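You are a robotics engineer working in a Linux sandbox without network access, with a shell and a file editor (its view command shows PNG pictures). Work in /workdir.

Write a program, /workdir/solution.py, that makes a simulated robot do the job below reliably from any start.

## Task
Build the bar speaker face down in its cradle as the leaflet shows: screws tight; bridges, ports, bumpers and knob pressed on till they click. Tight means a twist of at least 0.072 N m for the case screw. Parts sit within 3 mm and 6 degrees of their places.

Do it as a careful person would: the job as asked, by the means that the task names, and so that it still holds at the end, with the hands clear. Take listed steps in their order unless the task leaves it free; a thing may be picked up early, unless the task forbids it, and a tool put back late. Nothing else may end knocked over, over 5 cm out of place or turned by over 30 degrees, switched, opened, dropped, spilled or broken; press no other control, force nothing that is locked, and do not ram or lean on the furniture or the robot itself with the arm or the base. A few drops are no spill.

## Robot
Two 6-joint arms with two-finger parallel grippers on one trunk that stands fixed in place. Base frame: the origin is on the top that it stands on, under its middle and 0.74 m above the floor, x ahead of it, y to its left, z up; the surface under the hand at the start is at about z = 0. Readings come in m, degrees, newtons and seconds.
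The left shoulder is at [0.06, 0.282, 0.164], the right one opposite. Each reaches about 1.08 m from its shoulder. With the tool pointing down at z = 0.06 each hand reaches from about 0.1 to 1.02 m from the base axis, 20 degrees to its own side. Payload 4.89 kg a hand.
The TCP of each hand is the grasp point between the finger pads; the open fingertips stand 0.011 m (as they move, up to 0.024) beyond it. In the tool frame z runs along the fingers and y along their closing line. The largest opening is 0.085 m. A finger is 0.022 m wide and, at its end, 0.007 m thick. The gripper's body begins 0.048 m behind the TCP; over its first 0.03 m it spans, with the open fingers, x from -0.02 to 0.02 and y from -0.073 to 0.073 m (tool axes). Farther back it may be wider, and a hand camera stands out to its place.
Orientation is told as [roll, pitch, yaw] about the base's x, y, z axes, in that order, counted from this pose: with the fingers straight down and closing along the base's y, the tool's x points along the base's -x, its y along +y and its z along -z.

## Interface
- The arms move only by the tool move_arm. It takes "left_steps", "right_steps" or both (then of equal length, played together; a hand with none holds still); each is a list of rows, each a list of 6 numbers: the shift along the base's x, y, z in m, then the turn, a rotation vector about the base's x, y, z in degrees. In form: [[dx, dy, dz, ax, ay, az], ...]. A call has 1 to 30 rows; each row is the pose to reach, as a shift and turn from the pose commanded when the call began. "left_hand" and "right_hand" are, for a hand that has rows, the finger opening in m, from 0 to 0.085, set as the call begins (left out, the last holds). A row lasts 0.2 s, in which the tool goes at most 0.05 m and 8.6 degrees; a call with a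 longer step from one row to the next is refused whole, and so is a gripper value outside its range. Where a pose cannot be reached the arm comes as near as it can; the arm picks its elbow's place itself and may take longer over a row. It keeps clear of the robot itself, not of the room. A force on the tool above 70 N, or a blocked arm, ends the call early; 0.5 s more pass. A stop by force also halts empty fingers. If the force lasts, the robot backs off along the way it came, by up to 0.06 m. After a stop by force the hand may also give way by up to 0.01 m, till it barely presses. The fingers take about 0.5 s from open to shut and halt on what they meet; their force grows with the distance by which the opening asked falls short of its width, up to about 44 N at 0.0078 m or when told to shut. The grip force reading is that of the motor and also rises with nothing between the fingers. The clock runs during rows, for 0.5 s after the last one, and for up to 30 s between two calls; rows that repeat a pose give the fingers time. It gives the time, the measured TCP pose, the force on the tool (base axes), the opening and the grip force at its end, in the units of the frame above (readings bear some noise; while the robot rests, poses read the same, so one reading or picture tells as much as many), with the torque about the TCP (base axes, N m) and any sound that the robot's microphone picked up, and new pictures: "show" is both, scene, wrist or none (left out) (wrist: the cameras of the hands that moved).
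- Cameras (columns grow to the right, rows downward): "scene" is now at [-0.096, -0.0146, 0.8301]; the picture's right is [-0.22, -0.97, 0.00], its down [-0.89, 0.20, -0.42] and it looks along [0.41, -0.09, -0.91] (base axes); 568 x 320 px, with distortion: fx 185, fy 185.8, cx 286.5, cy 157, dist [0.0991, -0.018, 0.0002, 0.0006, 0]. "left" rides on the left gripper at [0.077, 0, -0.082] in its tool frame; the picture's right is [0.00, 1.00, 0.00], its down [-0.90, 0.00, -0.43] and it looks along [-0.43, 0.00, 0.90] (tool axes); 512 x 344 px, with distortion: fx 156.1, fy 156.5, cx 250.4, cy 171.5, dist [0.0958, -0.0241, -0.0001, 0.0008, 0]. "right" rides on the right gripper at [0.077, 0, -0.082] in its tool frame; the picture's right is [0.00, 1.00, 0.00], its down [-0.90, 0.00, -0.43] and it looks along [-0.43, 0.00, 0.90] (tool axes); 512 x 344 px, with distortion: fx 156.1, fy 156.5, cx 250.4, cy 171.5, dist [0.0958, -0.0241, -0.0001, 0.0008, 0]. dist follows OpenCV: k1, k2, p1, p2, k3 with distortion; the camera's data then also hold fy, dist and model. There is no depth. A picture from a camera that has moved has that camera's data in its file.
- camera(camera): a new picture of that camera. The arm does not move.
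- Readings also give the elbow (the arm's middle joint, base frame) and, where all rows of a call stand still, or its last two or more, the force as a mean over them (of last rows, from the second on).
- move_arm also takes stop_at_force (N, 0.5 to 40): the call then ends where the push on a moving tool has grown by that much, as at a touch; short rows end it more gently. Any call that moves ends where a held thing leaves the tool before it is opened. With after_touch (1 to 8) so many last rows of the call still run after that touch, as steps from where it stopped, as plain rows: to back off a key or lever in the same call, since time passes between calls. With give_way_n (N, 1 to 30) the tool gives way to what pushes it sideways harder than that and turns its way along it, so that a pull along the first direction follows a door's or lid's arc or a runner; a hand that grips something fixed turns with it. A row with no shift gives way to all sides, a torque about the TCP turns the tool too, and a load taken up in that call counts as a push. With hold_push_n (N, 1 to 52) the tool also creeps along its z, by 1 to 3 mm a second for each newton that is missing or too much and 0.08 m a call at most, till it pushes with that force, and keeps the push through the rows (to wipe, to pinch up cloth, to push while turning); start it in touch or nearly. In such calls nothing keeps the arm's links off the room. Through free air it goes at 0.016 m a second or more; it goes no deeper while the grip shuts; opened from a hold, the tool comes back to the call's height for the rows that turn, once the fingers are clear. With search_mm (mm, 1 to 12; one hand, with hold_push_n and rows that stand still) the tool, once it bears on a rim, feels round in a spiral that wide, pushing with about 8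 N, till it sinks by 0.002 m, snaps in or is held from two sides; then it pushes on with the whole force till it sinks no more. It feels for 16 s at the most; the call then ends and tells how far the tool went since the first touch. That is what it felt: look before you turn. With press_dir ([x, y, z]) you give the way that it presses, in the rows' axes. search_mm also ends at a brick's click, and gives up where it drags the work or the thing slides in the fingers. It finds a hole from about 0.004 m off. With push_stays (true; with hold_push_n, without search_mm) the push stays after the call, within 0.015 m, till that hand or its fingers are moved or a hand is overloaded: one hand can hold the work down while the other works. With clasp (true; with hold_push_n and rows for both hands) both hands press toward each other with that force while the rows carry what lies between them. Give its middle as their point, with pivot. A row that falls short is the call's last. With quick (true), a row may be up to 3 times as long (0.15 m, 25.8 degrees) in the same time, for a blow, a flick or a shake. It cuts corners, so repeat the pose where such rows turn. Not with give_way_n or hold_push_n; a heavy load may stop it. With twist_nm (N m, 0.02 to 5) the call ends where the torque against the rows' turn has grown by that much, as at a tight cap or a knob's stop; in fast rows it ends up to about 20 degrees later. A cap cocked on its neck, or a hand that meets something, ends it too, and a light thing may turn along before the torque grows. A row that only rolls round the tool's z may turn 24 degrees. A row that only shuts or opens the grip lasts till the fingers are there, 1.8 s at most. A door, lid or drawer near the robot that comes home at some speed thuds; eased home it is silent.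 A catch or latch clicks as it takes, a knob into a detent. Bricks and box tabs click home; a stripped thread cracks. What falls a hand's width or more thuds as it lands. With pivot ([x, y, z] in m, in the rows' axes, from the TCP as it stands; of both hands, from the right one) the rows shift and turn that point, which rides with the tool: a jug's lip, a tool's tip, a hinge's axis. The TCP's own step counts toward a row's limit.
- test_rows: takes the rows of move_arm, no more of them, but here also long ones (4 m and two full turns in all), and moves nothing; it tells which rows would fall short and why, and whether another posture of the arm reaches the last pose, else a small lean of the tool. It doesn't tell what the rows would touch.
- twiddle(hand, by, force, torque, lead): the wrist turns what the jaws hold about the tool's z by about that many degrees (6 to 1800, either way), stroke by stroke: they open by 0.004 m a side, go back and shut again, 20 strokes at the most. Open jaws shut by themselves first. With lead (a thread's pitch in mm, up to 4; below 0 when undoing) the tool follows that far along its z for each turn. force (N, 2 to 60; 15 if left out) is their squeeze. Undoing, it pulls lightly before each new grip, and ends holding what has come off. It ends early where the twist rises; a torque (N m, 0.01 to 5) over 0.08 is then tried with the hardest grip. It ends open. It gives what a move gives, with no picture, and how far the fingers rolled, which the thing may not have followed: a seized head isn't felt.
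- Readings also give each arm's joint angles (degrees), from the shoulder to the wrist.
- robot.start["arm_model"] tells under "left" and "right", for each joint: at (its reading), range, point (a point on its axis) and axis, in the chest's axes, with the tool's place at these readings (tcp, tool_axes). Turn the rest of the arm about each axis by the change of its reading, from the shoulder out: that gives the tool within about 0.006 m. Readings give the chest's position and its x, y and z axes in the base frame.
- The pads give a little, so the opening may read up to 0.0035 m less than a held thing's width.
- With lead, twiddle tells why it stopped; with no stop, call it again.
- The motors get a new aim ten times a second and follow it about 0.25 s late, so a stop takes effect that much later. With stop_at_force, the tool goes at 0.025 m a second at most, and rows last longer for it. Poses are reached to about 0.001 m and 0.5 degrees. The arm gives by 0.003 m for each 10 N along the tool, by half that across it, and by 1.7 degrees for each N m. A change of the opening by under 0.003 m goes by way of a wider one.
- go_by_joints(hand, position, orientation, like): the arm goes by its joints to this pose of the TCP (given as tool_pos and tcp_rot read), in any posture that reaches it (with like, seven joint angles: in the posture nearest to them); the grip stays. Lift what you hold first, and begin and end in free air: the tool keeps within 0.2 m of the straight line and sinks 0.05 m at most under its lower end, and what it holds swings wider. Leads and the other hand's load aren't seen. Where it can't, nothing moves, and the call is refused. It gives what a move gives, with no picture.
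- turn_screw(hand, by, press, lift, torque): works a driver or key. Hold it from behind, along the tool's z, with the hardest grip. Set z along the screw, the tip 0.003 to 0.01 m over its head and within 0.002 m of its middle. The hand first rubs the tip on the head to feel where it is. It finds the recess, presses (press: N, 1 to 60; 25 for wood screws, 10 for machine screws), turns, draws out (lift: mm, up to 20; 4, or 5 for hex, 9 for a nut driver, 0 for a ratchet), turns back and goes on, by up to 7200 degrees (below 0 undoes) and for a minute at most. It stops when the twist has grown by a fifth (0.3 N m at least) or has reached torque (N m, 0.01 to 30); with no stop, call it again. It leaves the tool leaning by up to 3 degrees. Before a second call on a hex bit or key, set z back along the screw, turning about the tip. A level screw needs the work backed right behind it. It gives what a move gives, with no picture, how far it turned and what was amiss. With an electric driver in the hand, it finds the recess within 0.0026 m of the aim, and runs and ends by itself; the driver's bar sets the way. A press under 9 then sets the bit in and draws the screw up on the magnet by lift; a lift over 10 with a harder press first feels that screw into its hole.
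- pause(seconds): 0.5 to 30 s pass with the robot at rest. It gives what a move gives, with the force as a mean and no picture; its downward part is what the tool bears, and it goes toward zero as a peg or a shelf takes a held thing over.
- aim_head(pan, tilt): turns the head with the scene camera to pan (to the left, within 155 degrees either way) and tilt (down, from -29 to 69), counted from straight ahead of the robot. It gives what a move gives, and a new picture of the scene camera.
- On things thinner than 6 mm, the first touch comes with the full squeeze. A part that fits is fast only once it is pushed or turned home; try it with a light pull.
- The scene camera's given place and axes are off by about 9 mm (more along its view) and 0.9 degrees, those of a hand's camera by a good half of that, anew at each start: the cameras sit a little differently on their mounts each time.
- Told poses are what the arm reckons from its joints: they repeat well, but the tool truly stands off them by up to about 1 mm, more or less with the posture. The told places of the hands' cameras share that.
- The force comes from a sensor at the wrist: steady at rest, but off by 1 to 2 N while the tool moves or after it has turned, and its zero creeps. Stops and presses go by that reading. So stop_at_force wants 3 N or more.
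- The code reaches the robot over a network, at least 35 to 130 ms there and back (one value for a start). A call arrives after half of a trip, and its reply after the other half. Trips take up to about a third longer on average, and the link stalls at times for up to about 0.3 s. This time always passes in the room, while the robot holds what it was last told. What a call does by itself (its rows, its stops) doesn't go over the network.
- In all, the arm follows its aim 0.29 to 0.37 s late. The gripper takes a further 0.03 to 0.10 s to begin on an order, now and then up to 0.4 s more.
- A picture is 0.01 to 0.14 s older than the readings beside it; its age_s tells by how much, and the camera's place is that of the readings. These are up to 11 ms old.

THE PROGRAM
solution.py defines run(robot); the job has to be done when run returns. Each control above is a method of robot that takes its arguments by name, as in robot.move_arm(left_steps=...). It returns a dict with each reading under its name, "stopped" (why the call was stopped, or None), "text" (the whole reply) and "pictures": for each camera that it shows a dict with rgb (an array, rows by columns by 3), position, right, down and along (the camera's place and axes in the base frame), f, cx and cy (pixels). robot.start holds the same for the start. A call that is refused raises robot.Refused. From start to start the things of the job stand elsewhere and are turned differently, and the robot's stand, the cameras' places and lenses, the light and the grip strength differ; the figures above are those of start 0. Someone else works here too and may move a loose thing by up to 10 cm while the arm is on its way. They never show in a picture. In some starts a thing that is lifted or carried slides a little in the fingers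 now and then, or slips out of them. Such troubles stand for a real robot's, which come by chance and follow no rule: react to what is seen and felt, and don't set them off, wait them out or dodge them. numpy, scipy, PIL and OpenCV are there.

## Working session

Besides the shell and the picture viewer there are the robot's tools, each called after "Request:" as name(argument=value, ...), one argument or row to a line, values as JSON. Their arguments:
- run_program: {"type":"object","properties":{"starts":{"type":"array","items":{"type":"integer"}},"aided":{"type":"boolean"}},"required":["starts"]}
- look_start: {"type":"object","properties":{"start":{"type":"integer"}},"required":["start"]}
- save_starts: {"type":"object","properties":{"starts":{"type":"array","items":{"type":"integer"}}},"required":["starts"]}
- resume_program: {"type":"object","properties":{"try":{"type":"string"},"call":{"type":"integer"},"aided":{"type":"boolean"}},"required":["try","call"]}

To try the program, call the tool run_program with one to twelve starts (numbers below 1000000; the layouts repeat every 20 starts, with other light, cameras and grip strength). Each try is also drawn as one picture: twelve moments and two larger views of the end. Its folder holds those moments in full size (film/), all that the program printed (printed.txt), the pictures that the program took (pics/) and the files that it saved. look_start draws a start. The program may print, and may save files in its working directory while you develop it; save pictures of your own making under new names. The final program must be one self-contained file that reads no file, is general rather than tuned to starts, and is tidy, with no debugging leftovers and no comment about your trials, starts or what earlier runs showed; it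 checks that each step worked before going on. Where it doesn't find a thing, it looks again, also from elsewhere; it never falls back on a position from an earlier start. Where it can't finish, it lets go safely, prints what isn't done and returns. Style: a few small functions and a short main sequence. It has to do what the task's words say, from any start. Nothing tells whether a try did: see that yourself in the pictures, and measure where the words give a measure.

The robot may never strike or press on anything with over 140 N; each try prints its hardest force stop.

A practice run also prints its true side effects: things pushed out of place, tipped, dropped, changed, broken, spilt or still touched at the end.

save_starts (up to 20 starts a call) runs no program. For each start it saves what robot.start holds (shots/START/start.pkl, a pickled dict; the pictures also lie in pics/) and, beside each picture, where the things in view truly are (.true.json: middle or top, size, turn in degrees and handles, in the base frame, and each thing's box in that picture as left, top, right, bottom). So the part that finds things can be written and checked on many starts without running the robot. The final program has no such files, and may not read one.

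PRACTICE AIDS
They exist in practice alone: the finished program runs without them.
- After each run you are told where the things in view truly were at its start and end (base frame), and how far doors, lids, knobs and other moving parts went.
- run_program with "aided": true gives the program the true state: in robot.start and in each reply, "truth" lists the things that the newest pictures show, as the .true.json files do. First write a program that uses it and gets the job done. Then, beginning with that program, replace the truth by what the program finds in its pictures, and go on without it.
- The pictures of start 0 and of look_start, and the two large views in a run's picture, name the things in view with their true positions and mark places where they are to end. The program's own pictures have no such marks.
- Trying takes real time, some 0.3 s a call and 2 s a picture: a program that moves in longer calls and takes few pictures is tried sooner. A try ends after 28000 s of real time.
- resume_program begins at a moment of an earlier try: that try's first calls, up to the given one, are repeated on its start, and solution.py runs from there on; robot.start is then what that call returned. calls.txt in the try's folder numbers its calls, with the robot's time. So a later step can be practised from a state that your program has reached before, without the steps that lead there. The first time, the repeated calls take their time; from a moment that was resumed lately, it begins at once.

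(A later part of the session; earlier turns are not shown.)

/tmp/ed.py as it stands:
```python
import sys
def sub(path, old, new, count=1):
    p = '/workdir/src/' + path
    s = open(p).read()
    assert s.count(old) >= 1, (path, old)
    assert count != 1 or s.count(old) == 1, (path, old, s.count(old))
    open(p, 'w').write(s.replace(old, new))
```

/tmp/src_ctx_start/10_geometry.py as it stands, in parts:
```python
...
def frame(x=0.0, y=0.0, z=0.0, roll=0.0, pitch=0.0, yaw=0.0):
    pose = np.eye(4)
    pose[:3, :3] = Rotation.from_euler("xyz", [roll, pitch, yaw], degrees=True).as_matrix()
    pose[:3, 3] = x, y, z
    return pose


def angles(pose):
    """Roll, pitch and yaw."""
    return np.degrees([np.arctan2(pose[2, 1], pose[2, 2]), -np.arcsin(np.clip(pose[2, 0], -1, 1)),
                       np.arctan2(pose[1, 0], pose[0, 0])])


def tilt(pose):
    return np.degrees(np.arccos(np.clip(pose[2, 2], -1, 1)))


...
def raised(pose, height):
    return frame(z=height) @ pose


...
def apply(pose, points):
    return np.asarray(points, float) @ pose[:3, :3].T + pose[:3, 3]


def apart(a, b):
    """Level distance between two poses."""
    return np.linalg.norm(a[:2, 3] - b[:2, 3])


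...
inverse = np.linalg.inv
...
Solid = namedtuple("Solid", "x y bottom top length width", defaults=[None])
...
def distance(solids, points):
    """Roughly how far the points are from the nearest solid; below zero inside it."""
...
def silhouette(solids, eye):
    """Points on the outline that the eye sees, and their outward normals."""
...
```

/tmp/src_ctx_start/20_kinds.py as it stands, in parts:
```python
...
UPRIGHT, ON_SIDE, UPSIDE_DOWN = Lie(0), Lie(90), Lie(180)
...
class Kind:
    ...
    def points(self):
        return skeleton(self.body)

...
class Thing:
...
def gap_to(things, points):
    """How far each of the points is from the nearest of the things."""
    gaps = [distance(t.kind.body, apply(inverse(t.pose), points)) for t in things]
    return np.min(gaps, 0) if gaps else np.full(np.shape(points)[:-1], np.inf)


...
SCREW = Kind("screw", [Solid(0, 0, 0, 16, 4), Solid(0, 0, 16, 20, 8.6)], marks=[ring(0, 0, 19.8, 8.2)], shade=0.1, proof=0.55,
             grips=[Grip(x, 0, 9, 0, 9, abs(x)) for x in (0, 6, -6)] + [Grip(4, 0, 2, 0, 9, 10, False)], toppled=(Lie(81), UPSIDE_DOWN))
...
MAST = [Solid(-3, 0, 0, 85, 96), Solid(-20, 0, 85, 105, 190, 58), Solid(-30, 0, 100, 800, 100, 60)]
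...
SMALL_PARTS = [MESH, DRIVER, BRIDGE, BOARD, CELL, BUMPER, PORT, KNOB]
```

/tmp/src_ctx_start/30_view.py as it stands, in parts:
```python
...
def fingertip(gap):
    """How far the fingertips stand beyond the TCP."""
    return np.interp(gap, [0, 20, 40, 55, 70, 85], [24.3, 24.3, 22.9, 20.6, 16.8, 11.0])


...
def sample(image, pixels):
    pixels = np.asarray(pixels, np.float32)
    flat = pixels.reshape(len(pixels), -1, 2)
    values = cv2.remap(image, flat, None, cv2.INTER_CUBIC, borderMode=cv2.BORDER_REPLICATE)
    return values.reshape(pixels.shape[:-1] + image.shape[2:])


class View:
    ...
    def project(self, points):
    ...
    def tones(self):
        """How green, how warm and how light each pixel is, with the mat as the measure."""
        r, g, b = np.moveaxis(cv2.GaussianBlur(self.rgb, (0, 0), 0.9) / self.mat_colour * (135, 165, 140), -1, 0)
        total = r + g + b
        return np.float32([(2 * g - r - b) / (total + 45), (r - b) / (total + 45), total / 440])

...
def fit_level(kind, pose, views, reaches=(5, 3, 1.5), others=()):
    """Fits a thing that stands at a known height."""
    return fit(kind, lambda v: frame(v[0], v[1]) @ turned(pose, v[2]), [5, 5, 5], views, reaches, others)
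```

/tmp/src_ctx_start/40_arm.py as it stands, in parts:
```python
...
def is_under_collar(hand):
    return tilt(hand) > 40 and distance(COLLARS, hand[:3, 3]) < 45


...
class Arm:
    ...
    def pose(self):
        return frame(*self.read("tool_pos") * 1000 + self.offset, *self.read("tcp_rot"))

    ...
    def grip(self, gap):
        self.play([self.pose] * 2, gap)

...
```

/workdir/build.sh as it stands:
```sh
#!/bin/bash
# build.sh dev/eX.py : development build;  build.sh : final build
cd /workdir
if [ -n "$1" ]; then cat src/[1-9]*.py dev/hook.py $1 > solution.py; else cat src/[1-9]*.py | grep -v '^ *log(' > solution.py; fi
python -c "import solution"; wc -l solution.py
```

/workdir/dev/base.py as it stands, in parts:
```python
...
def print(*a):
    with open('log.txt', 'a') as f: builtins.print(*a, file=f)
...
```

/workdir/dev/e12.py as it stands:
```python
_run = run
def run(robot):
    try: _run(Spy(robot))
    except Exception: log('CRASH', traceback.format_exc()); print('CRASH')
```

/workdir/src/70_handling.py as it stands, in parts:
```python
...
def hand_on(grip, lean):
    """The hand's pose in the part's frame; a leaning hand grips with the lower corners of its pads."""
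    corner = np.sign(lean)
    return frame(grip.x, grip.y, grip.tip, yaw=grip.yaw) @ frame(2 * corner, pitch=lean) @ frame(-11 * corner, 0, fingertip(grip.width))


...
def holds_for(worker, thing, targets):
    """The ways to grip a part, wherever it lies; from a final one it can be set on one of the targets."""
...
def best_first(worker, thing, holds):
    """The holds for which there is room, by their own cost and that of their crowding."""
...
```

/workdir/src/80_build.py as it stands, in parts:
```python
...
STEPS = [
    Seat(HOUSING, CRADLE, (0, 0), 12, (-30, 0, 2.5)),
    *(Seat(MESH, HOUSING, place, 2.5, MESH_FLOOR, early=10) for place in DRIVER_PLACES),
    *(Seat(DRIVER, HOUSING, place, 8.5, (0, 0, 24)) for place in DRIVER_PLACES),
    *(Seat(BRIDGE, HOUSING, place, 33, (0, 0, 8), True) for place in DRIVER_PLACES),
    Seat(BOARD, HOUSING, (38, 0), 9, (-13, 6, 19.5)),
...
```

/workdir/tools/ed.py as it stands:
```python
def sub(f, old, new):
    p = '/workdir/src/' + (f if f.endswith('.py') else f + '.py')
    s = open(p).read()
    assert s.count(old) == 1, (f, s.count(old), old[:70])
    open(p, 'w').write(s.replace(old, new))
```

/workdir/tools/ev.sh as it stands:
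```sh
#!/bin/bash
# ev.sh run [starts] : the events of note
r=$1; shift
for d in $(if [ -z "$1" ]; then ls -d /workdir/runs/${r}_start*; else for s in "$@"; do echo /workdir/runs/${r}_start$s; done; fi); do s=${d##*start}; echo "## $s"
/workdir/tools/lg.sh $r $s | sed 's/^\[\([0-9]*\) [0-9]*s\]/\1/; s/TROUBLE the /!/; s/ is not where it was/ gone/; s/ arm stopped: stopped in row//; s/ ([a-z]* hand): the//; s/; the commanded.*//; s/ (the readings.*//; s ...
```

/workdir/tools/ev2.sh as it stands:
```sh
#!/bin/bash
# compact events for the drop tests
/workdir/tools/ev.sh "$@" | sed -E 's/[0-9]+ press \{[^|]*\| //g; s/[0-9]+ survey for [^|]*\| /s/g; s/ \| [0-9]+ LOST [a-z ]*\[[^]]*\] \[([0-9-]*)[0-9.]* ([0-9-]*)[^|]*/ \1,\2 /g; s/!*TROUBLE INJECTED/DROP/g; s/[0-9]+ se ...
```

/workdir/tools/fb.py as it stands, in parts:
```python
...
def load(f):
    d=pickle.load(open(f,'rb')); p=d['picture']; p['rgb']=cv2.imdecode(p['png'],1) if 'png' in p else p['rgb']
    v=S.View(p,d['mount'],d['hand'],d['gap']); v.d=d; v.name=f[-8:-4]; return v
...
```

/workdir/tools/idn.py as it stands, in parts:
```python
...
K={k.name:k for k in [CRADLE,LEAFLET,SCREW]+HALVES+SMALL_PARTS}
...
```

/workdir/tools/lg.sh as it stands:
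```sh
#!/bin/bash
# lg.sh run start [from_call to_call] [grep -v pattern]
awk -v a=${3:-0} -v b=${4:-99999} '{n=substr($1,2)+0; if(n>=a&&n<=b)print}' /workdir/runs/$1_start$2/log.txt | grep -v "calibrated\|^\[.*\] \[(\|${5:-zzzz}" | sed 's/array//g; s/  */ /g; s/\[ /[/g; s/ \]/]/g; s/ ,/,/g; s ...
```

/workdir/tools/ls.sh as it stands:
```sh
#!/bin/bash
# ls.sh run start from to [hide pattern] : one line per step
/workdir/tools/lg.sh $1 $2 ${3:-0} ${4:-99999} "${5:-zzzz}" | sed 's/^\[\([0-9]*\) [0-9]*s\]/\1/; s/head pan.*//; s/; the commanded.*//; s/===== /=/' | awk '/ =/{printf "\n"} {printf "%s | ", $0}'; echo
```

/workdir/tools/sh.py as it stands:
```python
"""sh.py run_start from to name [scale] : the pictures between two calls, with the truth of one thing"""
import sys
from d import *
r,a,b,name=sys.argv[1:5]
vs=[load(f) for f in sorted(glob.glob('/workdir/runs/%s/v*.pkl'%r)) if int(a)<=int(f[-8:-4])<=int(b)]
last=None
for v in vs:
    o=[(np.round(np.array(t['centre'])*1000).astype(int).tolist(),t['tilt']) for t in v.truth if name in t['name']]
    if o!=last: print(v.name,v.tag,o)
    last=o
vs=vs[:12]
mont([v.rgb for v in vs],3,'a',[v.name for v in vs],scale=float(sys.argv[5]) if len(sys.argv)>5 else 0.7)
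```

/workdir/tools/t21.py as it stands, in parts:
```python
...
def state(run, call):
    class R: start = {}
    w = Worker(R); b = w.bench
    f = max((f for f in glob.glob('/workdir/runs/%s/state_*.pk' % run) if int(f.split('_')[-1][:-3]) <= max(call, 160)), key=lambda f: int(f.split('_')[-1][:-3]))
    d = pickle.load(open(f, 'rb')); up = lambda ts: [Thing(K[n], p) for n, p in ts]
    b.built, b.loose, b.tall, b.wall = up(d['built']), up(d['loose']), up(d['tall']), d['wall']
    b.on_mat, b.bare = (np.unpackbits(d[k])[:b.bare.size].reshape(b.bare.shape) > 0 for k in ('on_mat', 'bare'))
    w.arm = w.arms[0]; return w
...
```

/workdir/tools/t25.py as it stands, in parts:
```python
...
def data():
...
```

View /workdir/v/a.png

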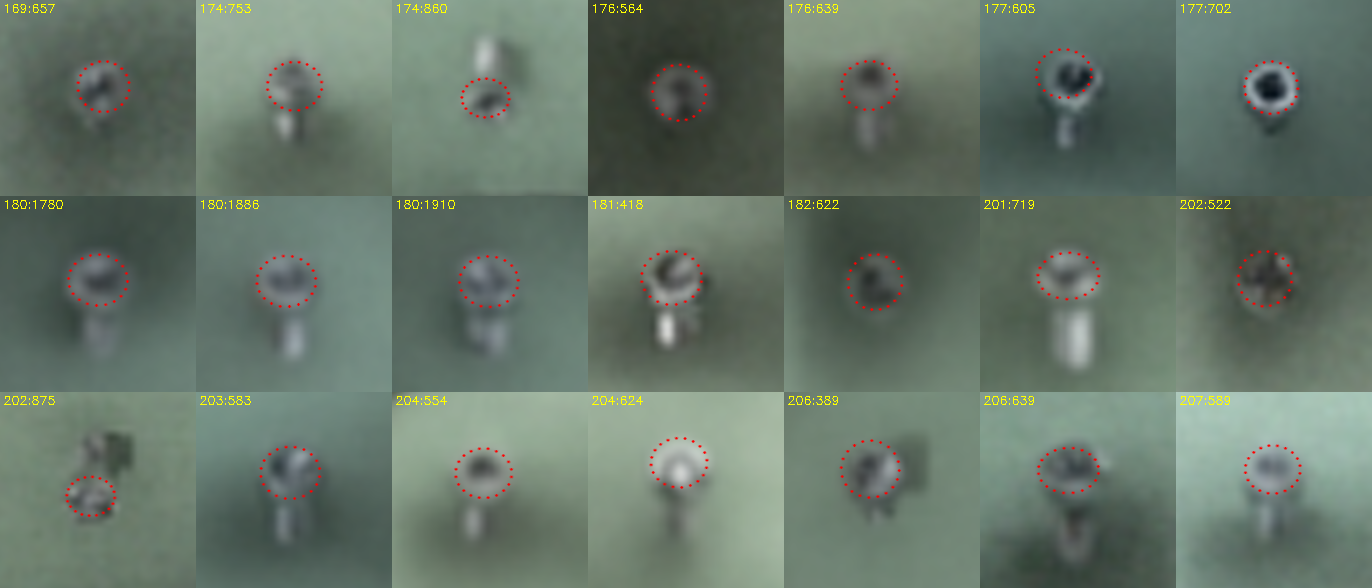

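```bash
cd /workdir/tools && cat > t26.py <<'E'
from t25 import *
D=data()
def hue(p,v,d=1.5,body=SCREW.body):
    pts,out=silhouette(body,apply(inverse(p),v.eye))
    sh=np.array([(x,y,0) for x in np.arange(-5,5.1,.25) for y in np.arange(-5,5.1,.25)])
    a,b=(sample(v.tones[0],v.project(apply(p,pts+s*d*out)+sh[:,None])) for s in (1,-1))
    sc=(a-b).mean(1); return frame(*sh[sc.argmax()])@p, sc.max()
R={}
rng=np.random.default_rng(0)
for name,c,vs,t in D:
    p0=frame(*c+rng.normal(0,1,2),t[2])
    e=lambda p: (inverse(frame(yaw=angles(vs[1].hand)[2]))[:2,:2]@(p[:2,3]-t[:2]))
    o={}
    o['ring']=fit_level(SCREW,fit_level(SCREW,p0,vs[:1]).pose,vs[1:]).pose
    o['ring2']=fit_level(SCREW,p0,vs[1:]).pose
    for d in (1,1.5,2.5): o['hue%s'%d],s=hue(p0,vs[1],d)
    o['head'],_=hue(p0,vs[1],1.5,SCREW.body[1:])
    o['hue+ring']=fit_level(SCREW,o['hue1.5'],vs[1:],(1.5,)).pose
    for k,p in o.items(): R.setdefault(k,[]).append(e(p))
    if np.linalg.norm(e(o['hue1.5']))>1.4 or s<0.02: print(name,e(o['hue1.5']),e(o['ring']),round(float(s),3),t[2])
for k,E in R.items():
    E=np.array(E); print(k,'mean',E.mean(0),'sd',E.std(0),np.percentile(abs(E[:,0]),[50,80,90,95,100]))
E
python t26.py
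```

```text
038_start169:657 [ 0.53 -1.31] [-0.03 -1.54] 0.065 0.0
040_start181:418 [-0.66  1.35] [-0.57  1.53] 0.068 0.0
040_start186:438 [ 1.38 -0.21] [ 0.23 -0.04] 0.077 0.0
040_start191:588 [-4.95  9.71] [0.65 0.22] 0.011 4.0
041_start202:685 [-0.8  -1.16] [-0.99 -0.85] 0.072 0.0
041_start203:516 [1.41 0.6 ] [0.82 0.64] 0.065 0.0
041_start206:472 [1.38 0.66] [0.4  0.68] 0.081 0.0
041_start210:493 [-1.78 -0.52] [-3.3  -0.34] 0.061 0.0
041_start211:441 [ 3.87 -5.72] [ 0.45 -0.03] 0.013 4.0
041_start211:806 [1.53 0.46] [0.65 0.46] 0.061 0.0
ring mean [0.06 0.08] sd [0.76 0.56] [0.4  0.88 1.13 1.36 3.3 ]
ring2 mean [0.05 0.08] sd [0.83 1.03] [0.4  0.9  1.14 1.45 3.87]
hue1 mean [0.39 0.12] sd [0.86 1.16] [0.57 1.02 1.37 1.51 4.95]
hue1.5 mean [0.36 0.08] sd [0.9  1.27] [0.52 1.04 1.34 1.4  4.95]
hue2.5 mean [0.36 0.09] sd [0.73 1.42] [0.47 0.84 1.13 1.41 4.3 ]
head mean [0.47 0.06] sd [1.4  1.13] [0.7  1.26 1.64 2.08 9.81]
hue+ring mean [0.08 0.07] sd [1.01 1.36] [0.42 0.86 1.07 1.41 6.47]
```

```bash
cd /workdir/tools && cat > p.py <<'E'
from ed import sub
sub('20_kinds', '''MAST = [Solid(-3, 0, 0, 85, 96), Solid(-20, 0, 85, 105, 190, 58), Solid(-30, 0, 100, 800, 100, 60)]
STAND = MAST + [Solid(60, y, 0, 100, 152) for y in (-420, 420)]
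COLLARS = [Solid(60, y, 36, 75, 204) for y in (-420, 420)]      # around the arms' feet; parts can lie under them
''', '''LEDGE = Solid(-20, 0, 85, 105, 190, 58)                         # on the mast
COLLARS = [Solid(60, y, 36, 75, 204) for y in (-420, 420)]      # around the arms' feet
STAND = [Solid(-3, 0, 0, 85, 96), LEDGE, Solid(-30, 0, 100, 800, 100, 60)] + [Solid(60, y, 0, 100, 152) for y in (-420, 420)]
''')
sub('40_arm', '''def is_under_collar(hand):
    return tilt(hand) > 40 and distance(COLLARS, hand[:3, 3]) < 45
''', '''def reaches_under(hand):
    """Whether the hand leans in under a collar or the ledge of the robot's stand."""
    return tilt(hand) > 40 and distance(COLLARS + [LEDGE._replace(bottom=0)], hand[:3, 3]) < 45
''')
sub('40_arm', '''    """Straight up from a pose of the hand, or from under a collar back along the fingers."""
    return hand @ frame(z=1.5 * height) if is_under_collar(hand) else raised(hand, height)''',
'''    """Straight up from a pose of the hand, or from under something back along the fingers."""
    return hand @ frame(z=1.5 * height) if reaches_under(hand) else raised(hand, height)''')
sub('60_worker', 'is_under_collar(start)', 'reaches_under(start)')
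sub('70_handling', '''for yaw in (90, 270) if lie == ON_SIDE]''', '''for yaw in (90, 270) if abs(lie.tilt - 90) < 10]''')
sub('70_handling', '''            yield grip, lean, hand_on(grip, lean), UPRIGHT
''', '''            x, _, z = apply(inverse(hand_on(grip, lean)), kind.waist)
            if kind is not SCREW or min(11 - abs(x), z + fingertip(grip.width)) > LEAST_BITE:
                yield grip, lean, hand_on(grip, lean), UPRIGHT
''')
sub('70_handling', '''FULL_LEAN = 60 ''', '''LEAST_BITE = 4.5                # how far inside the pads the middle of a screw's head has to be
FULL_LEAN = 60 ''')
E
python p.py; grep -n "MAST\|is_under_collar" ../src/* ; cat > t27.py <<'E'
"""best hold for every true place of a part in recent runs"""
from t21 import *
def cases(pats):
    seen=set()
    for r in sorted(sum((glob.glob('/workdir/runs/'+p) for p in pats),[])):
        run=r.split('/')[-1]; lay=int(run.split('start')[1])%20
        if not glob.glob(r+'/state_*'): continue
        T=[]
        for f in sorted(glob.glob(r+'/v*.pkl')):
            for t in pickle.load(open(f,'rb'))['truth']:
                k=[k for k in SMALL_PARTS+[SCREW] if t['name'].split()[-1]==k.name.split()[-1]]
                if k and 'centre' in t and t['tilt']<2:
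                    c=np.array(t['centre'])*1000; z=c[2]-k[0].points[:,2].max()/2
                    key=(lay,k[0].name,round(c[0]/6),round(c[1]/6))
                    if z<5 and key not in seen and not any(k[0] is a and np.linalg.norm(b-c)<8 for a,b,*_ in T):
                        seen.add(key); T.append((k[0],c,z if z>3 else 0,t['yaw'] if 'yaw' in t else t.get('turn'),int(f[-8:-4])))
        yield run,T
if __name__=='__main__':
    out=[(run,[(k.name,*x) for k,*x in T]) for run,T in cases(['03[2-9]_*','04*'])]
    pickle.dump(out,open('/workdir/dev/places.pk','wb')); print(sum(len(T) for _,T in out), sorted({int(r.split('start')[1])%20 for r,T in out if T})); print(out[0][1][:2])
E
python - <<'E'
import pickle
print(pickle.load(open('/workdir/runs/041_start205/v0391.pkl','rb'))['truth'][0])
E
python t27.py
```

```text
{'name': 'front housing', 'centre': [0.29, -0.03, 0.034], 'size': [0.34, 0.09, 0.043], 'yaw': -90.0, 'tilt': 0, 'foot_top_z': [0.012, 0.055]}
456 [0, 1, 2, 3, 4, 5, 6, 7, 8, 9, 10, 11, 12, 13, 14, 16, 17, 18, 19]
[('mesh disc', array([181., -80.,   3.]), 0, -77.0, 10), ('driver', array([211., 206.,  12.]), 0, 142.0, 10)]
```

```bash
cd /workdir/tools && cat > t28.py <<'E'
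"""best hold for every true place, jittered toward the robot"""
from t21 import *
part,parts=map(int,sys.argv[1:3])
for i,(run,T) in enumerate(pickle.load(open('/workdir/dev/places.pk','rb'))):
    if i%parts!=part or not T: continue
    fs=sorted(glob.glob('/workdir/runs/%s/state_*.pk'%run),key=lambda f:int(f.split('_')[-1][:-3]))
    for name,c,z,yaw,n in T:
        kind=K[name]
        f=[f for f in fs if STEPS[pickle.load(open(f,'rb'))['step']].kind is kind] or fs[-1:]
        w=state(run,int(f[0].split('_')[-1][:-3])); b=w.bench
        b.bare[:]=True
        d=distance(STAND+COLLARS,np.r_[c[:2],60]); 
        if d>130 and gap_to(b.built+b.tall,c)>80: continue
        res=[]
        for j in ((0,0),(-2,-2*np.sign(c[1])*(1 if abs(c[1])<200 else -1))):
            th=Thing(kind,frame(*c[:2]+j,z,yaw=yaw if kind.period else 0))
            b.loose=[th]+[t for t in b.loose if apart(t.pose,th.pose)>20]
            h=next(best_first(w,th,holds_for(w,th,[])),None); res.append(h.cost if h else 999)
        if max(res)>42: print(run,name,c.round(),'view',n,np.round(res), h and (h.arm.side,angles(th.pose@h.reach).round()),flush=True)
E
(timeout 550 python t28.py 0 2 > /tmp/a0 2>&1 & timeout 550 python t28.py 1 2 > /tmp/a1 2>&1; wait); cat /tmp/a0 /tmp/a1
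```

```text
034_start151 bridge [109. 311.   4.] view 10 [57. 58.] ('left', array([   0.,   60., -136.]))
034_start151 bridge [ 84. 339.   4.] view 332 [999 999] None
038_start171 bridge [ 97. 329.   4.] view 338 [999 999] None
038_start174 screw [  82. -310.   10.] view 10 [48. 50.] ('right', array([ 0., 45., 90.]))
038_start174 bridge [534. 400.   4.] view 363 [46. 45.] ('right', array([   0.,   32., -153.]))
034_start150 bumper [ 60. 315.   6.] view 10 [45. 46.] ('left', array([  0.,  60., -75.]))
034_start157 bumper [691. 217.   9.] view 694 [999 999] None
034_start159 bumper [ 45. 310.   6.] view 10 [44. 46.] ('left', array([  0.,  60., -75.]))
037_start142 screw [  59. -300.   10.] view 10 [45. 42.] ('right', array([  0.,  45., 105.]))
040_start183 mesh disc [199. 164.   3.] view 263 [103.  92.] ('left', array([   0.,  -18., -150.]))
```

```bash
cd /workdir/tools && ./ls.sh 038 171 290 400 ripple | cut -c1-1200; ./ls.sh 041 211 300 380 ripple | cut -c1-900; python sh.py 038_start171 325 345 bridge 0.8
```

```text
290 seen bridge [0.3 -0.01 -0.16] sup 1.00 | 294 gripped 15.9 17.8 | 295 in hand ([-0.1 0.1 -0. 0.5 -0.3] 0.84) | 298 at seat ([-0.9 0.1 0.4 0.1 -0.3] 0.69) 15.9 -90.0 | 300 touch [0.09 -0.07 0.51] 1 | 306 top 0.2 1 | 
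307 =install bridge | 307 survey for bridge left 0 | 319 TRUE [('driver bridge' [109. 311. 4.] 0)] | 319 identify bridge [109. 310. 4.] 4 score 0.85 [109.1 310.4 4.] tilt 0 | 330 hold bridge [109. 310.] left cost 54.7 [45. -121.] False | 331 seen bridge [-0.21 0.1 -0.09] sup 1.00 | 333 seen bridge [-0.08 0.03 -0.01] sup 1.00 | 337 gripped 15.9 20.8 | 338 in hand ([1.6 0.3 -0.9 0.6 -0.8] 0.62) | 346 set aside [424. 204.] Lie(tilt=0 spin=90) | 348 hold bridge [424. 205.] left cost 3.6 [-0. 60.] True | 349 seen bridge [-3.2 -4.35 -1.17] sup 1.00 | 351 seen bridge [-0. 0.35 -0.15] sup 0.98 | 355 gripped 15.9 17.5 | 356 in hand ([0.4 0.2 -0.8 0.1 0.1] 0.75) | 359 at seat ([-0.8 0.1 0.1 0.2 0.1] 0.6) 15.9 -90.0 | 361 touch [-0.12 0.5 0.6] 1 | 367 top 0.3 1 | 
368 =install sound board | 370 hold sound board [371. 294.] left cost 2.9 [-0. 66.] True | 371 seen sound board [-0.39 0.42 -0.04] sup 0.92 | 373 seen sound board [0.04 -0.64 -0.36] sup 0.81 | 377 gripped 20.0 16.5 | 378 in hand ([-0.1 0.1 -0.1 -1.7 0.1] 0.99) | 381 at seat ([-0.4 -0. 0.2 -1.5 0.3] 0.95) 20.0 -90.0 | 383 touch [0.37 0.33 0.1] 0 | 389 top 0.1 0 | 
390 =install cell pack | 392 hold cell pack [340. 389.] left cost 2.5 [-0. 73.] True | 393 seen cell pack [0.98 0.13 -0.45] sup 0.93 | 395 seen cell pack [-0.9 -0.55 0.01] sup 1.00 | 399 gripped 36.7 16.5 | 400 in hand ([-0.1 0.1 0.4 -0.5 -0.1] 0.95) | 
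302 hold bridge [552. 294.] left cost 9.2 [-0. -64.] True | 303 seen bridge [0.07 -0.15 0.37] sup 1.00 | 305 seen bridge [0.58 0.06 -0.03] sup 1.00 | 309 gripped 16.0 23.4 | 311 at seat 16.0 -90.0 | 313 touch [0.36 0.54 0.6] 1 | 319 top 0.1 1 | 
320 =install bridge | 320 survey for bridge left 0 | 332 TRUE [('driver bridge' [109. 311. 4.] 0)] | 332 identify bridge [109. 311. 4.] 4 score 0.84 [109.2 311.1 4.] tilt 0 | 338 hold bridge [109. 311.] left cost 55.0 [45. -121.] False | 339 seen bridge [0.37 0.5 0.11] sup 1.00 | 341 seen bridge [-0.22 -0.15 -0.17] sup 1.00 | 345 gripped 16.3 29.9 | 353 set aside [424. 204.] Lie(tilt=0 spin=90) | 356 hold bridge [424. 204.] left cost 3.6 [-0. 60.] True | 357 seen bridge [-3.1 -1.17 -2.6] sup 1.00 | 359 seen bridge [-0.15 0.15 0.07] sup 1.00 | 363 gripped 16.0 23.8 | 365 at seat 16.0 -90.0 | 367 touch [-0.17 0.04 0.8] 1 | 373 top -0.0 1 | 
374 =install sound board | 376 hold sound board [371. 294.] left cost 2.9 [-0. 66.] True | 377 seen sound board [0.08 0.38 0.17] sup 1.00 | 379 seen sound board [0.11 0.18 -0.2] sup 0.92 | 
v0331 look_again [([109, 311, 4], 0), ([290, 132, 50], 0)]
v0338 pick_up [([97, 329, 4], 0), ([290, 132, 50], 0)]
```

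View /workdir/v/a.png

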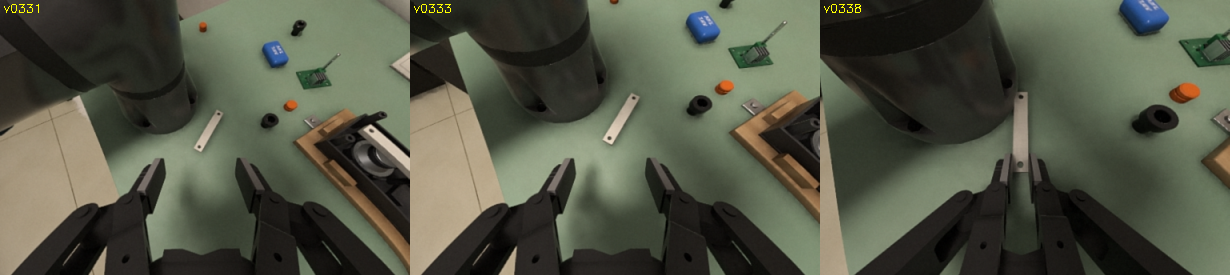

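```bash
cd /workdir && sed -i '/log("ripple"/d' src/37_strays.py && ./build.sh dev/e12.py
```

```text
1907 solution.py
```

Request:
run_program(
  starts=[202,205,211,215,214,219],
  aided=true,
)

```text
start 202: the program ran to its end; ended at 1881 s after 1068 calls; force stops 0; side effects: none; picture: runs/042_start202/film.png
truly, at the start (base frame, m): front housing middle [0.383, -0.15, 0.022], turned -97.0 degrees; steel mesh disc middle [0.106, 0.064, 0.003], turned -83.0 degrees; bar driver middle [0.086, -0.122, 0.012], turned 67.0 degrees; bar driver middle [0.239, 0.211, 0.012], turned -90.0 degrees; blue cell pack middle [0.342, 0.149, 0.01], turned -95.0 degrees; sound board middle [0.34, 0.259, 0.024], turned 174.0 degrees; rear shell middle [0.382, -0.446, 0.019], turned 180.0 degrees; driver bridge middle [0.629, 0.149, 0.004], turned -132.0 degrees; driver bridge middle [0.477, 0.161, 0.004], turned 110.0 degrees; bass port middle [0.183, 0.392, 0.011], turned -98.0 degrees; rubber bumper middle [0.255, 0.307, 0.006], turned 166.0 degrees; bass port middle [0.07, 0.2, 0.011], turned 37.0 degrees; rubber bumper middle [0.28, 0.118, 0.006], turned -142.0 degrees; ribbed knob middle [0.245, 0.38, 0.008], turned 32.0 degrees; leaflet middle [0.57, -0.141, 0.133], turned -93.0 degrees; cross screwdriver middle [0.343, -0.552, 0.015], turned 13.0 degrees
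truly, at the end (base frame, m): front housing middle [0.24, -0.131, 0.034], turned -90.0 degrees; sound board middle [0.241, -0.169, 0.045], turned -90.0 degrees; rear shell middle [0.241, -0.132, 0.055], turned -90.0 degrees; case screw middle [0.204, -0.291, 0.052], turned -122.0 degrees; case screw middle [0.276, 0.029, 0.052], turned 62.0 degrees; bass port middle [0.265, -0.21, 0.055], turned 37.0 degrees; rubber bumper middle [0.24, -0.254, 0.064], turned 127.0 degrees; bass port middle [0.266, -0.054, 0.055], turned 99.0 degrees; rubber bumper middle [0.242, -0.01, 0.064], turned -153.0 degrees; ribbed knob middle [0.229, -0.179, 0.067], turned 31.0 degrees; medium coil middle [0.23, -1.025, 0.011], turned -90.0 degrees; large coil middle [0.23, -1.1, 0.014], turned -90.0 degrees
A screw is down and withstands 0.13 N m.
A screw is down and withstands 0.18 N m.
A screw is down and withstands 0.18 N m.
A screw is down and withstands 0.18 N m.
The speaker is built.

start 205: the program ran to its end; ended at 1714 s after 957 calls; force stops 0; side effects: none; picture: runs/042_start205/film.png
truly, at the start (base frame, m): front housing middle [0.439, -0.038, 0.022], turned -90.0 degrees; steel mesh disc middle [0.132, 0.24, 0.003], turned -69.0 degrees; bar driver middle [0.575, 0.345, 0.012], turned 106.0 degrees; steel mesh disc middle [0.235, 0.242, 0.003], turned 115.0 degrees; bar driver middle [0.386, 0.339, 0.012], turned -46.0 degrees; blue cell pack middle [0.096, 0.044, 0.01], turned 1.0 degrees; sound board middle [0.556, 0.481, 0.024], turned 80.0 degrees; rear shell middle [0.472, -0.305, 0.019], turned 0.0 degrees; driver bridge middle [0.393, 0.229, 0.004], turned 156.0 degrees; driver bridge middle [0.515, 0.263, 0.004], turned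 -90.0 degrees; case screw middle [0.508, -0.237, 0.01], turned -115.0 degrees; bass port middle [0.31, 0.428, 0.011], turned -130.0 degrees; rubber bumper middle [0.22, 0.36, 0.006], turned -104.0 degrees; bass port middle [0.235, 0.415, 0.011], turned 45.0 degrees; rubber bumper middle [0.484, 0.413, 0.006], turned 154.0 degrees; ribbed knob middle [0.468, 0.333, 0.008], turned 39.0 degrees
truly, at the end (base frame, m): front housing middle [0.29, -0.029, 0.034], turned -90.0 degrees; sound board middle [0.291, -0.068, 0.045], turned -90.0 degrees; rear shell middle [0.29, -0.03, 0.055], turned -90.0 degrees; case screw middle [0.254, -0.189, 0.052], turned -54.0 degrees; case screw middle [0.326, 0.131, 0.052], turned -177.0 degrees; bass port middle [0.316, 0.048, 0.055], turned 158.0 degrees; rubber bumper middle [0.291, 0.092, 0.064], turned -132.0 degrees; bass port middle [0.315, -0.108, 0.055], turned 156.0 degrees; rubber bumper middle [0.29, -0.152, 0.064], turned 80.0 degrees; ribbed knob middle [0.278, -0.078, 0.067], turned -9.0 degrees; medium coil middle [0.28, -0.925, 0.011], turned -90.0 degrees; large coil middle [0.28, -1.0, 0.014], turned -90.0 degrees
A screw is down and withstands 0.18 N m.
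A screw is down and withstands 0.18 N m.
A screw is down and withstands 0.18 N m.
A screw is down and withstands 0.18 N m.
The speaker is built.

start 211: the program ran to its end; ended at 1531 s after 847 calls; force stops 0; side effects: none; picture: runs/042_start211/film.png
truly, at the start (base frame, m): front housing middle [0.448, 0.007, 0.022], turned -91.0 degrees; steel mesh disc middle [0.519, 0.447, 0.003], turned 163.0 degrees; bar driver middle [0.109, 0.189, 0.012], turned 22.0 degrees; steel mesh disc middle [0.46, 0.28, 0.003], turned 101.0 degrees; bar driver middle [0.248, 0.416, 0.012], turned -89.0 degrees; blue cell pack middle [0.34, 0.389, 0.01], turned 73.0 degrees; sound board middle [0.371, 0.294, 0.024], turned 66.0 degrees; rear shell middle [0.318, -0.284, 0.019], turned 1.0 degrees; driver bridge middle [0.109, 0.311, 0.004], turned -151.0 degrees; driver bridge middle [0.552, 0.294, 0.004], turned 116.0 degrees; case screw middle [0.414, -0.192, 0.01], turned -134.0 degrees; case screw middle [0.296, -0.174, 0.014], turned 106.0 degrees; case screw middle [0.253, -0.2, 0.01], turned 12.0 degrees; bass port middle [0.212, 0.263, 0.011], turned -116.0 degrees; rubber bumper middle [0.277, 0.268, 0.006], turned -78.0 degrees; bass port middle [0.439, 0.42, 0.011], turned -86.0 degrees
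truly, at the end (base frame, m): front housing middle [0.29, 0.02, 0.034], turned -90.0 degrees; sound board middle [0.291, -0.018, 0.045], turned -90.0 degrees; rear shell middle [0.291, 0.019, 0.055], turned -90.0 degrees; case screw middle [0.255, -0.14, 0.052], turned -127.0 degrees; case screw middle [0.326, 0.18, 0.052], turned 139.0 degrees; bass port middle [0.316, -0.059, 0.055], turned 172.0 degrees; rubber bumper middle [0.291, 0.141, 0.064], turned -122.0 degrees; bass port middle [0.316, 0.097, 0.055], turned -113.0 degrees; rubber bumper middle [0.291, -0.103, 0.064], turned -105.0 degrees; ribbed knob middle [0.279, -0.028, 0.067], turned -11.0 degrees; medium coil middle [0.28, -0.875, 0.011], turned -90.0 degrees; large coil middle [0.28, -0.95, 0.014], turned -90.0 degrees
A screw is down and withstands 0.11 N m.
A screw is down and withstands 0.18 N m.
A screw is down and withstands 0.11 N m.
A screw is down and withstands 0.09 N m.
The speaker is built.

start 215: the program ran to its end; ended at 1437 s after 788 calls; force stops 0; side effects: none; picture: runs/042_start215/film.png
truly, at the start (base frame, m): front housing middle [0.447, -0.005, 0.022], turned -89.0 degrees; steel mesh disc middle [0.259, 0.235, 0.003], turned 89.0 degrees; bar driver middle [0.117, 0.304, 0.012], turned -123.0 degrees; bar driver middle [0.502, 0.451, 0.012], turned -161.0 degrees; blue cell pack middle [0.333, 0.273, 0.01], turned 97.0 degrees; sound board middle [0.39, 0.46, 0.024], turned 120.0 degrees; rear shell middle [0.37, -0.32, 0.019], turned 0.0 degrees; driver bridge middle [0.176, 0.074, 0.004], turned -118.0 degrees; driver bridge middle [0.477, 0.234, 0.004], turned 172.0 degrees; case screw middle [0.376, -0.398, 0.01], turned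 97.0 degrees; bass port middle [0.388, 0.215, 0.011], turned 7.0 degrees; rubber bumper middle [0.357, 0.378, 0.006], turned -45.0 degrees; bass port middle [0.3, 0.441, 0.011], turned -45.0 degrees; rubber bumper middle [0.426, 0.356, 0.006], turned 138.0 degrees; leaflet middle [0.613, -0.047, 0.133], turned -92.0 degrees
truly, at the end (base frame, m): front housing middle [0.29, -0.029, 0.034], turned -90.0 degrees; sound board middle [0.291, -0.068, 0.045], turned -90.0 degrees; rear shell middle [0.291, -0.03, 0.055], turned -90.0 degrees; case screw middle [0.255, 0.131, 0.052], turned 131.0 degrees; case screw middle [0.255, -0.189, 0.052], turned 84.0 degrees; case screw middle [0.325, 0.131, 0.052], turned -85.0 degrees; bass port middle [0.316, -0.108, 0.055], turned 16.0 degrees; rubber bumper middle [0.291, -0.152, 0.064], turned -111.0 degrees; bass port middle [0.316, 0.048, 0.055], turned -95.0 degrees; rubber bumper middle [0.291, 0.092, 0.064], turned 82.0 degrees; ribbed knob middle [0.279, -0.078, 0.067], turned -127.0 degrees; medium coil middle [0.28, -0.925, 0.011], turned -90.0 degrees; large coil middle [0.28, -1.0, 0.014], turned -90.0 degrees
A screw is down and withstands 0.13 N m.
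A screw is down and withstands 0.18 N m.
A screw is down and withstands 0.18 N m.
A screw is down and withstands 0.18 N m.
The speaker is built.

start 214: the program ran to its end; ended at 1685 s after 996 calls; force stops 0; side effects: none; picture: runs/042_start214/film.png
truly, at the start (base frame, m): front housing middle [0.421, 0.15, 0.022], turned -89.0 degrees; steel mesh disc middle [0.122, 0.597, 0.003], turned -164.0 degrees; bar driver middle [0.191, 0.484, 0.012], turned -36.0 degrees; steel mesh disc middle [0.151, 0.171, 0.003], turned 31.0 degrees; bar driver middle [0.25, 0.396, 0.012], turned 2.0 degrees; blue cell pack middle [0.274, 0.521, 0.01], turned -100.0 degrees; sound board middle [0.395, 0.569, 0.024], turned -176.0 degrees; rear shell middle [0.399, -0.193, 0.019], turned 0.0 degrees; driver bridge middle [0.344, 0.382, 0.004], turned 23.0 degrees; driver bridge middle [0.561, 0.399, 0.004], turned 28.0 degrees; case screw middle [0.364, -0.385, 0.01], turned 166.0 degrees; bass port middle [0.157, 0.322, 0.011], turned 1.0 degrees; rubber bumper middle [0.51, 0.623, 0.006], turned 38.0 degrees; bass port middle [0.441, 0.463, 0.011], turned -72.0 degrees; rubber bumper middle [0.454, 0.408, 0.006], turned 51.0 degrees; ribbed knob middle [0.339, 0.668, 0.008], turned 29.0 degrees
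truly, at the end (base frame, m): front housing middle [0.29, 0.121, 0.034], turned -90.0 degrees; sound board middle [0.29, 0.082, 0.045], turned -90.0 degrees; rear shell middle [0.29, 0.12, 0.055], turned -90.0 degrees; case screw middle [0.326, 0.281, 0.052], turned -98.0 degrees; case screw middle [0.254, -0.039, 0.052], turned 161.0 degrees; bass port middle [0.315, 0.198, 0.055], turned 164.0 degrees; rubber bumper middle [0.291, 0.242, 0.064], turned -10.0 degrees; bass port middle [0.314, 0.042, 0.055], turned -93.0 degrees; rubber bumper middle [0.289, -0.002, 0.064], turned -18.0 degrees; ribbed knob middle [0.278, 0.072, 0.067], turned -81.0 degrees; large coil middle [0.28, -0.85, 0.014], turned -90.0 degrees; medium coil middle [0.28, -0.775, 0.011], turned -90.0 degrees
A screw is down and withstands 0.12 N m.
A screw is down and withstands 0.14 N m.
A screw is down and withstands 0.11 N m.
A screw is down and withstands 0.18 N m.
The speaker is built.

start 219: the program ran to its end; ended at 1808 s after 1062 calls; force stops 0; side effects: none; picture: runs/042_start219/film.png
truly, at the start (base frame, m): front housing middle [0.427, 0.061, 0.022], turned -88.0 degrees; steel mesh disc middle [0.424, 0.549, 0.003], turned 151.0 degrees; bar driver middle [0.191, 0.483, 0.012], turned -151.0 degrees; steel mesh disc middle [0.239, 0.374, 0.003], turned 95.0 degrees; bar driver middle [0.123, 0.114, 0.012], turned -93.0 degrees; blue cell pack middle [0.407, 0.292, 0.01], turned -93.0 degrees; sound board middle [0.153, 0.283, 0.024], turned 133.0 degrees; rear shell middle [0.371, -0.296, 0.019], turned 0.0 degrees; driver bridge middle [0.577, 0.359, 0.004], turned 174.0 degrees; driver bridge middle [0.531, 0.424, 0.004], turned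 153.0 degrees; case screw middle [0.461, -0.434, 0.01], turned -95.0 degrees; case screw middle [0.361, -0.226, 0.01], turned 19.0 degrees; bass port middle [0.504, 0.283, 0.011], turned -140.0 degrees; rubber bumper middle [0.045, 0.31, 0.006], turned 49.0 degrees; bass port middle [0.29, 0.44, 0.011], turned -17.0 degrees; rubber bumper middle [0.293, 0.492, 0.006], turned 103.0 degrees
truly, at the end (base frame, m): front housing middle [0.291, 0.019, 0.034], turned -90.0 degrees; sound board middle [0.291, -0.019, 0.045], turned -89.0 degrees; rear shell middle [0.291, 0.018, 0.055], turned -90.0 degrees; case screw middle [0.256, -0.141, 0.052], turned 68.0 degrees; case screw middle [0.326, 0.179, 0.052], turned 100.0 degrees; bass port middle [0.317, 0.096, 0.055], turned 123.0 degrees; rubber bumper middle [0.291, -0.104, 0.064], turned -132.0 degrees; bass port middle [0.316, -0.06, 0.055], turned -24.0 degrees; rubber bumper middle [0.292, 0.14, 0.064], turned 79.0 degrees; ribbed knob middle [0.28, -0.029, 0.067], turned 146.0 degrees; medium coil middle [0.28, -0.875, 0.011], turned -90.0 degrees; large coil middle [0.28, -0.95, 0.014], turned -90.0 degrees
A screw is down and withstands 0.18 N m.
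A screw is down and withstands 0.18 N m.
A screw is down and withstands 0.15 N m.
A screw is down and withstands 0.13 N m.
The speaker is built.
```

```bash
cd /workdir && W=300 tools/ev2.sh 042 | grep -v "aside | $" ; sed -i "/tall\[0\].pose/d; /endswith('180')/d" dev/e32.py && ./build.sh dev/e32.py
```

```text
## 202
<screw> sss
## 205
<mesh> s
<cell> ss394 !left 13 slip 302,161 | 
<screw> ppppppppppppp
## 211
<rear> 391 !rear shell gone | 
## 214
<front> 118 !left 8 slip 332,135 | 
<knob> s
## 215
<screw> p
## 219
<sound> 372 !sound board gone | 
<screw> s
1933 solution.py
```

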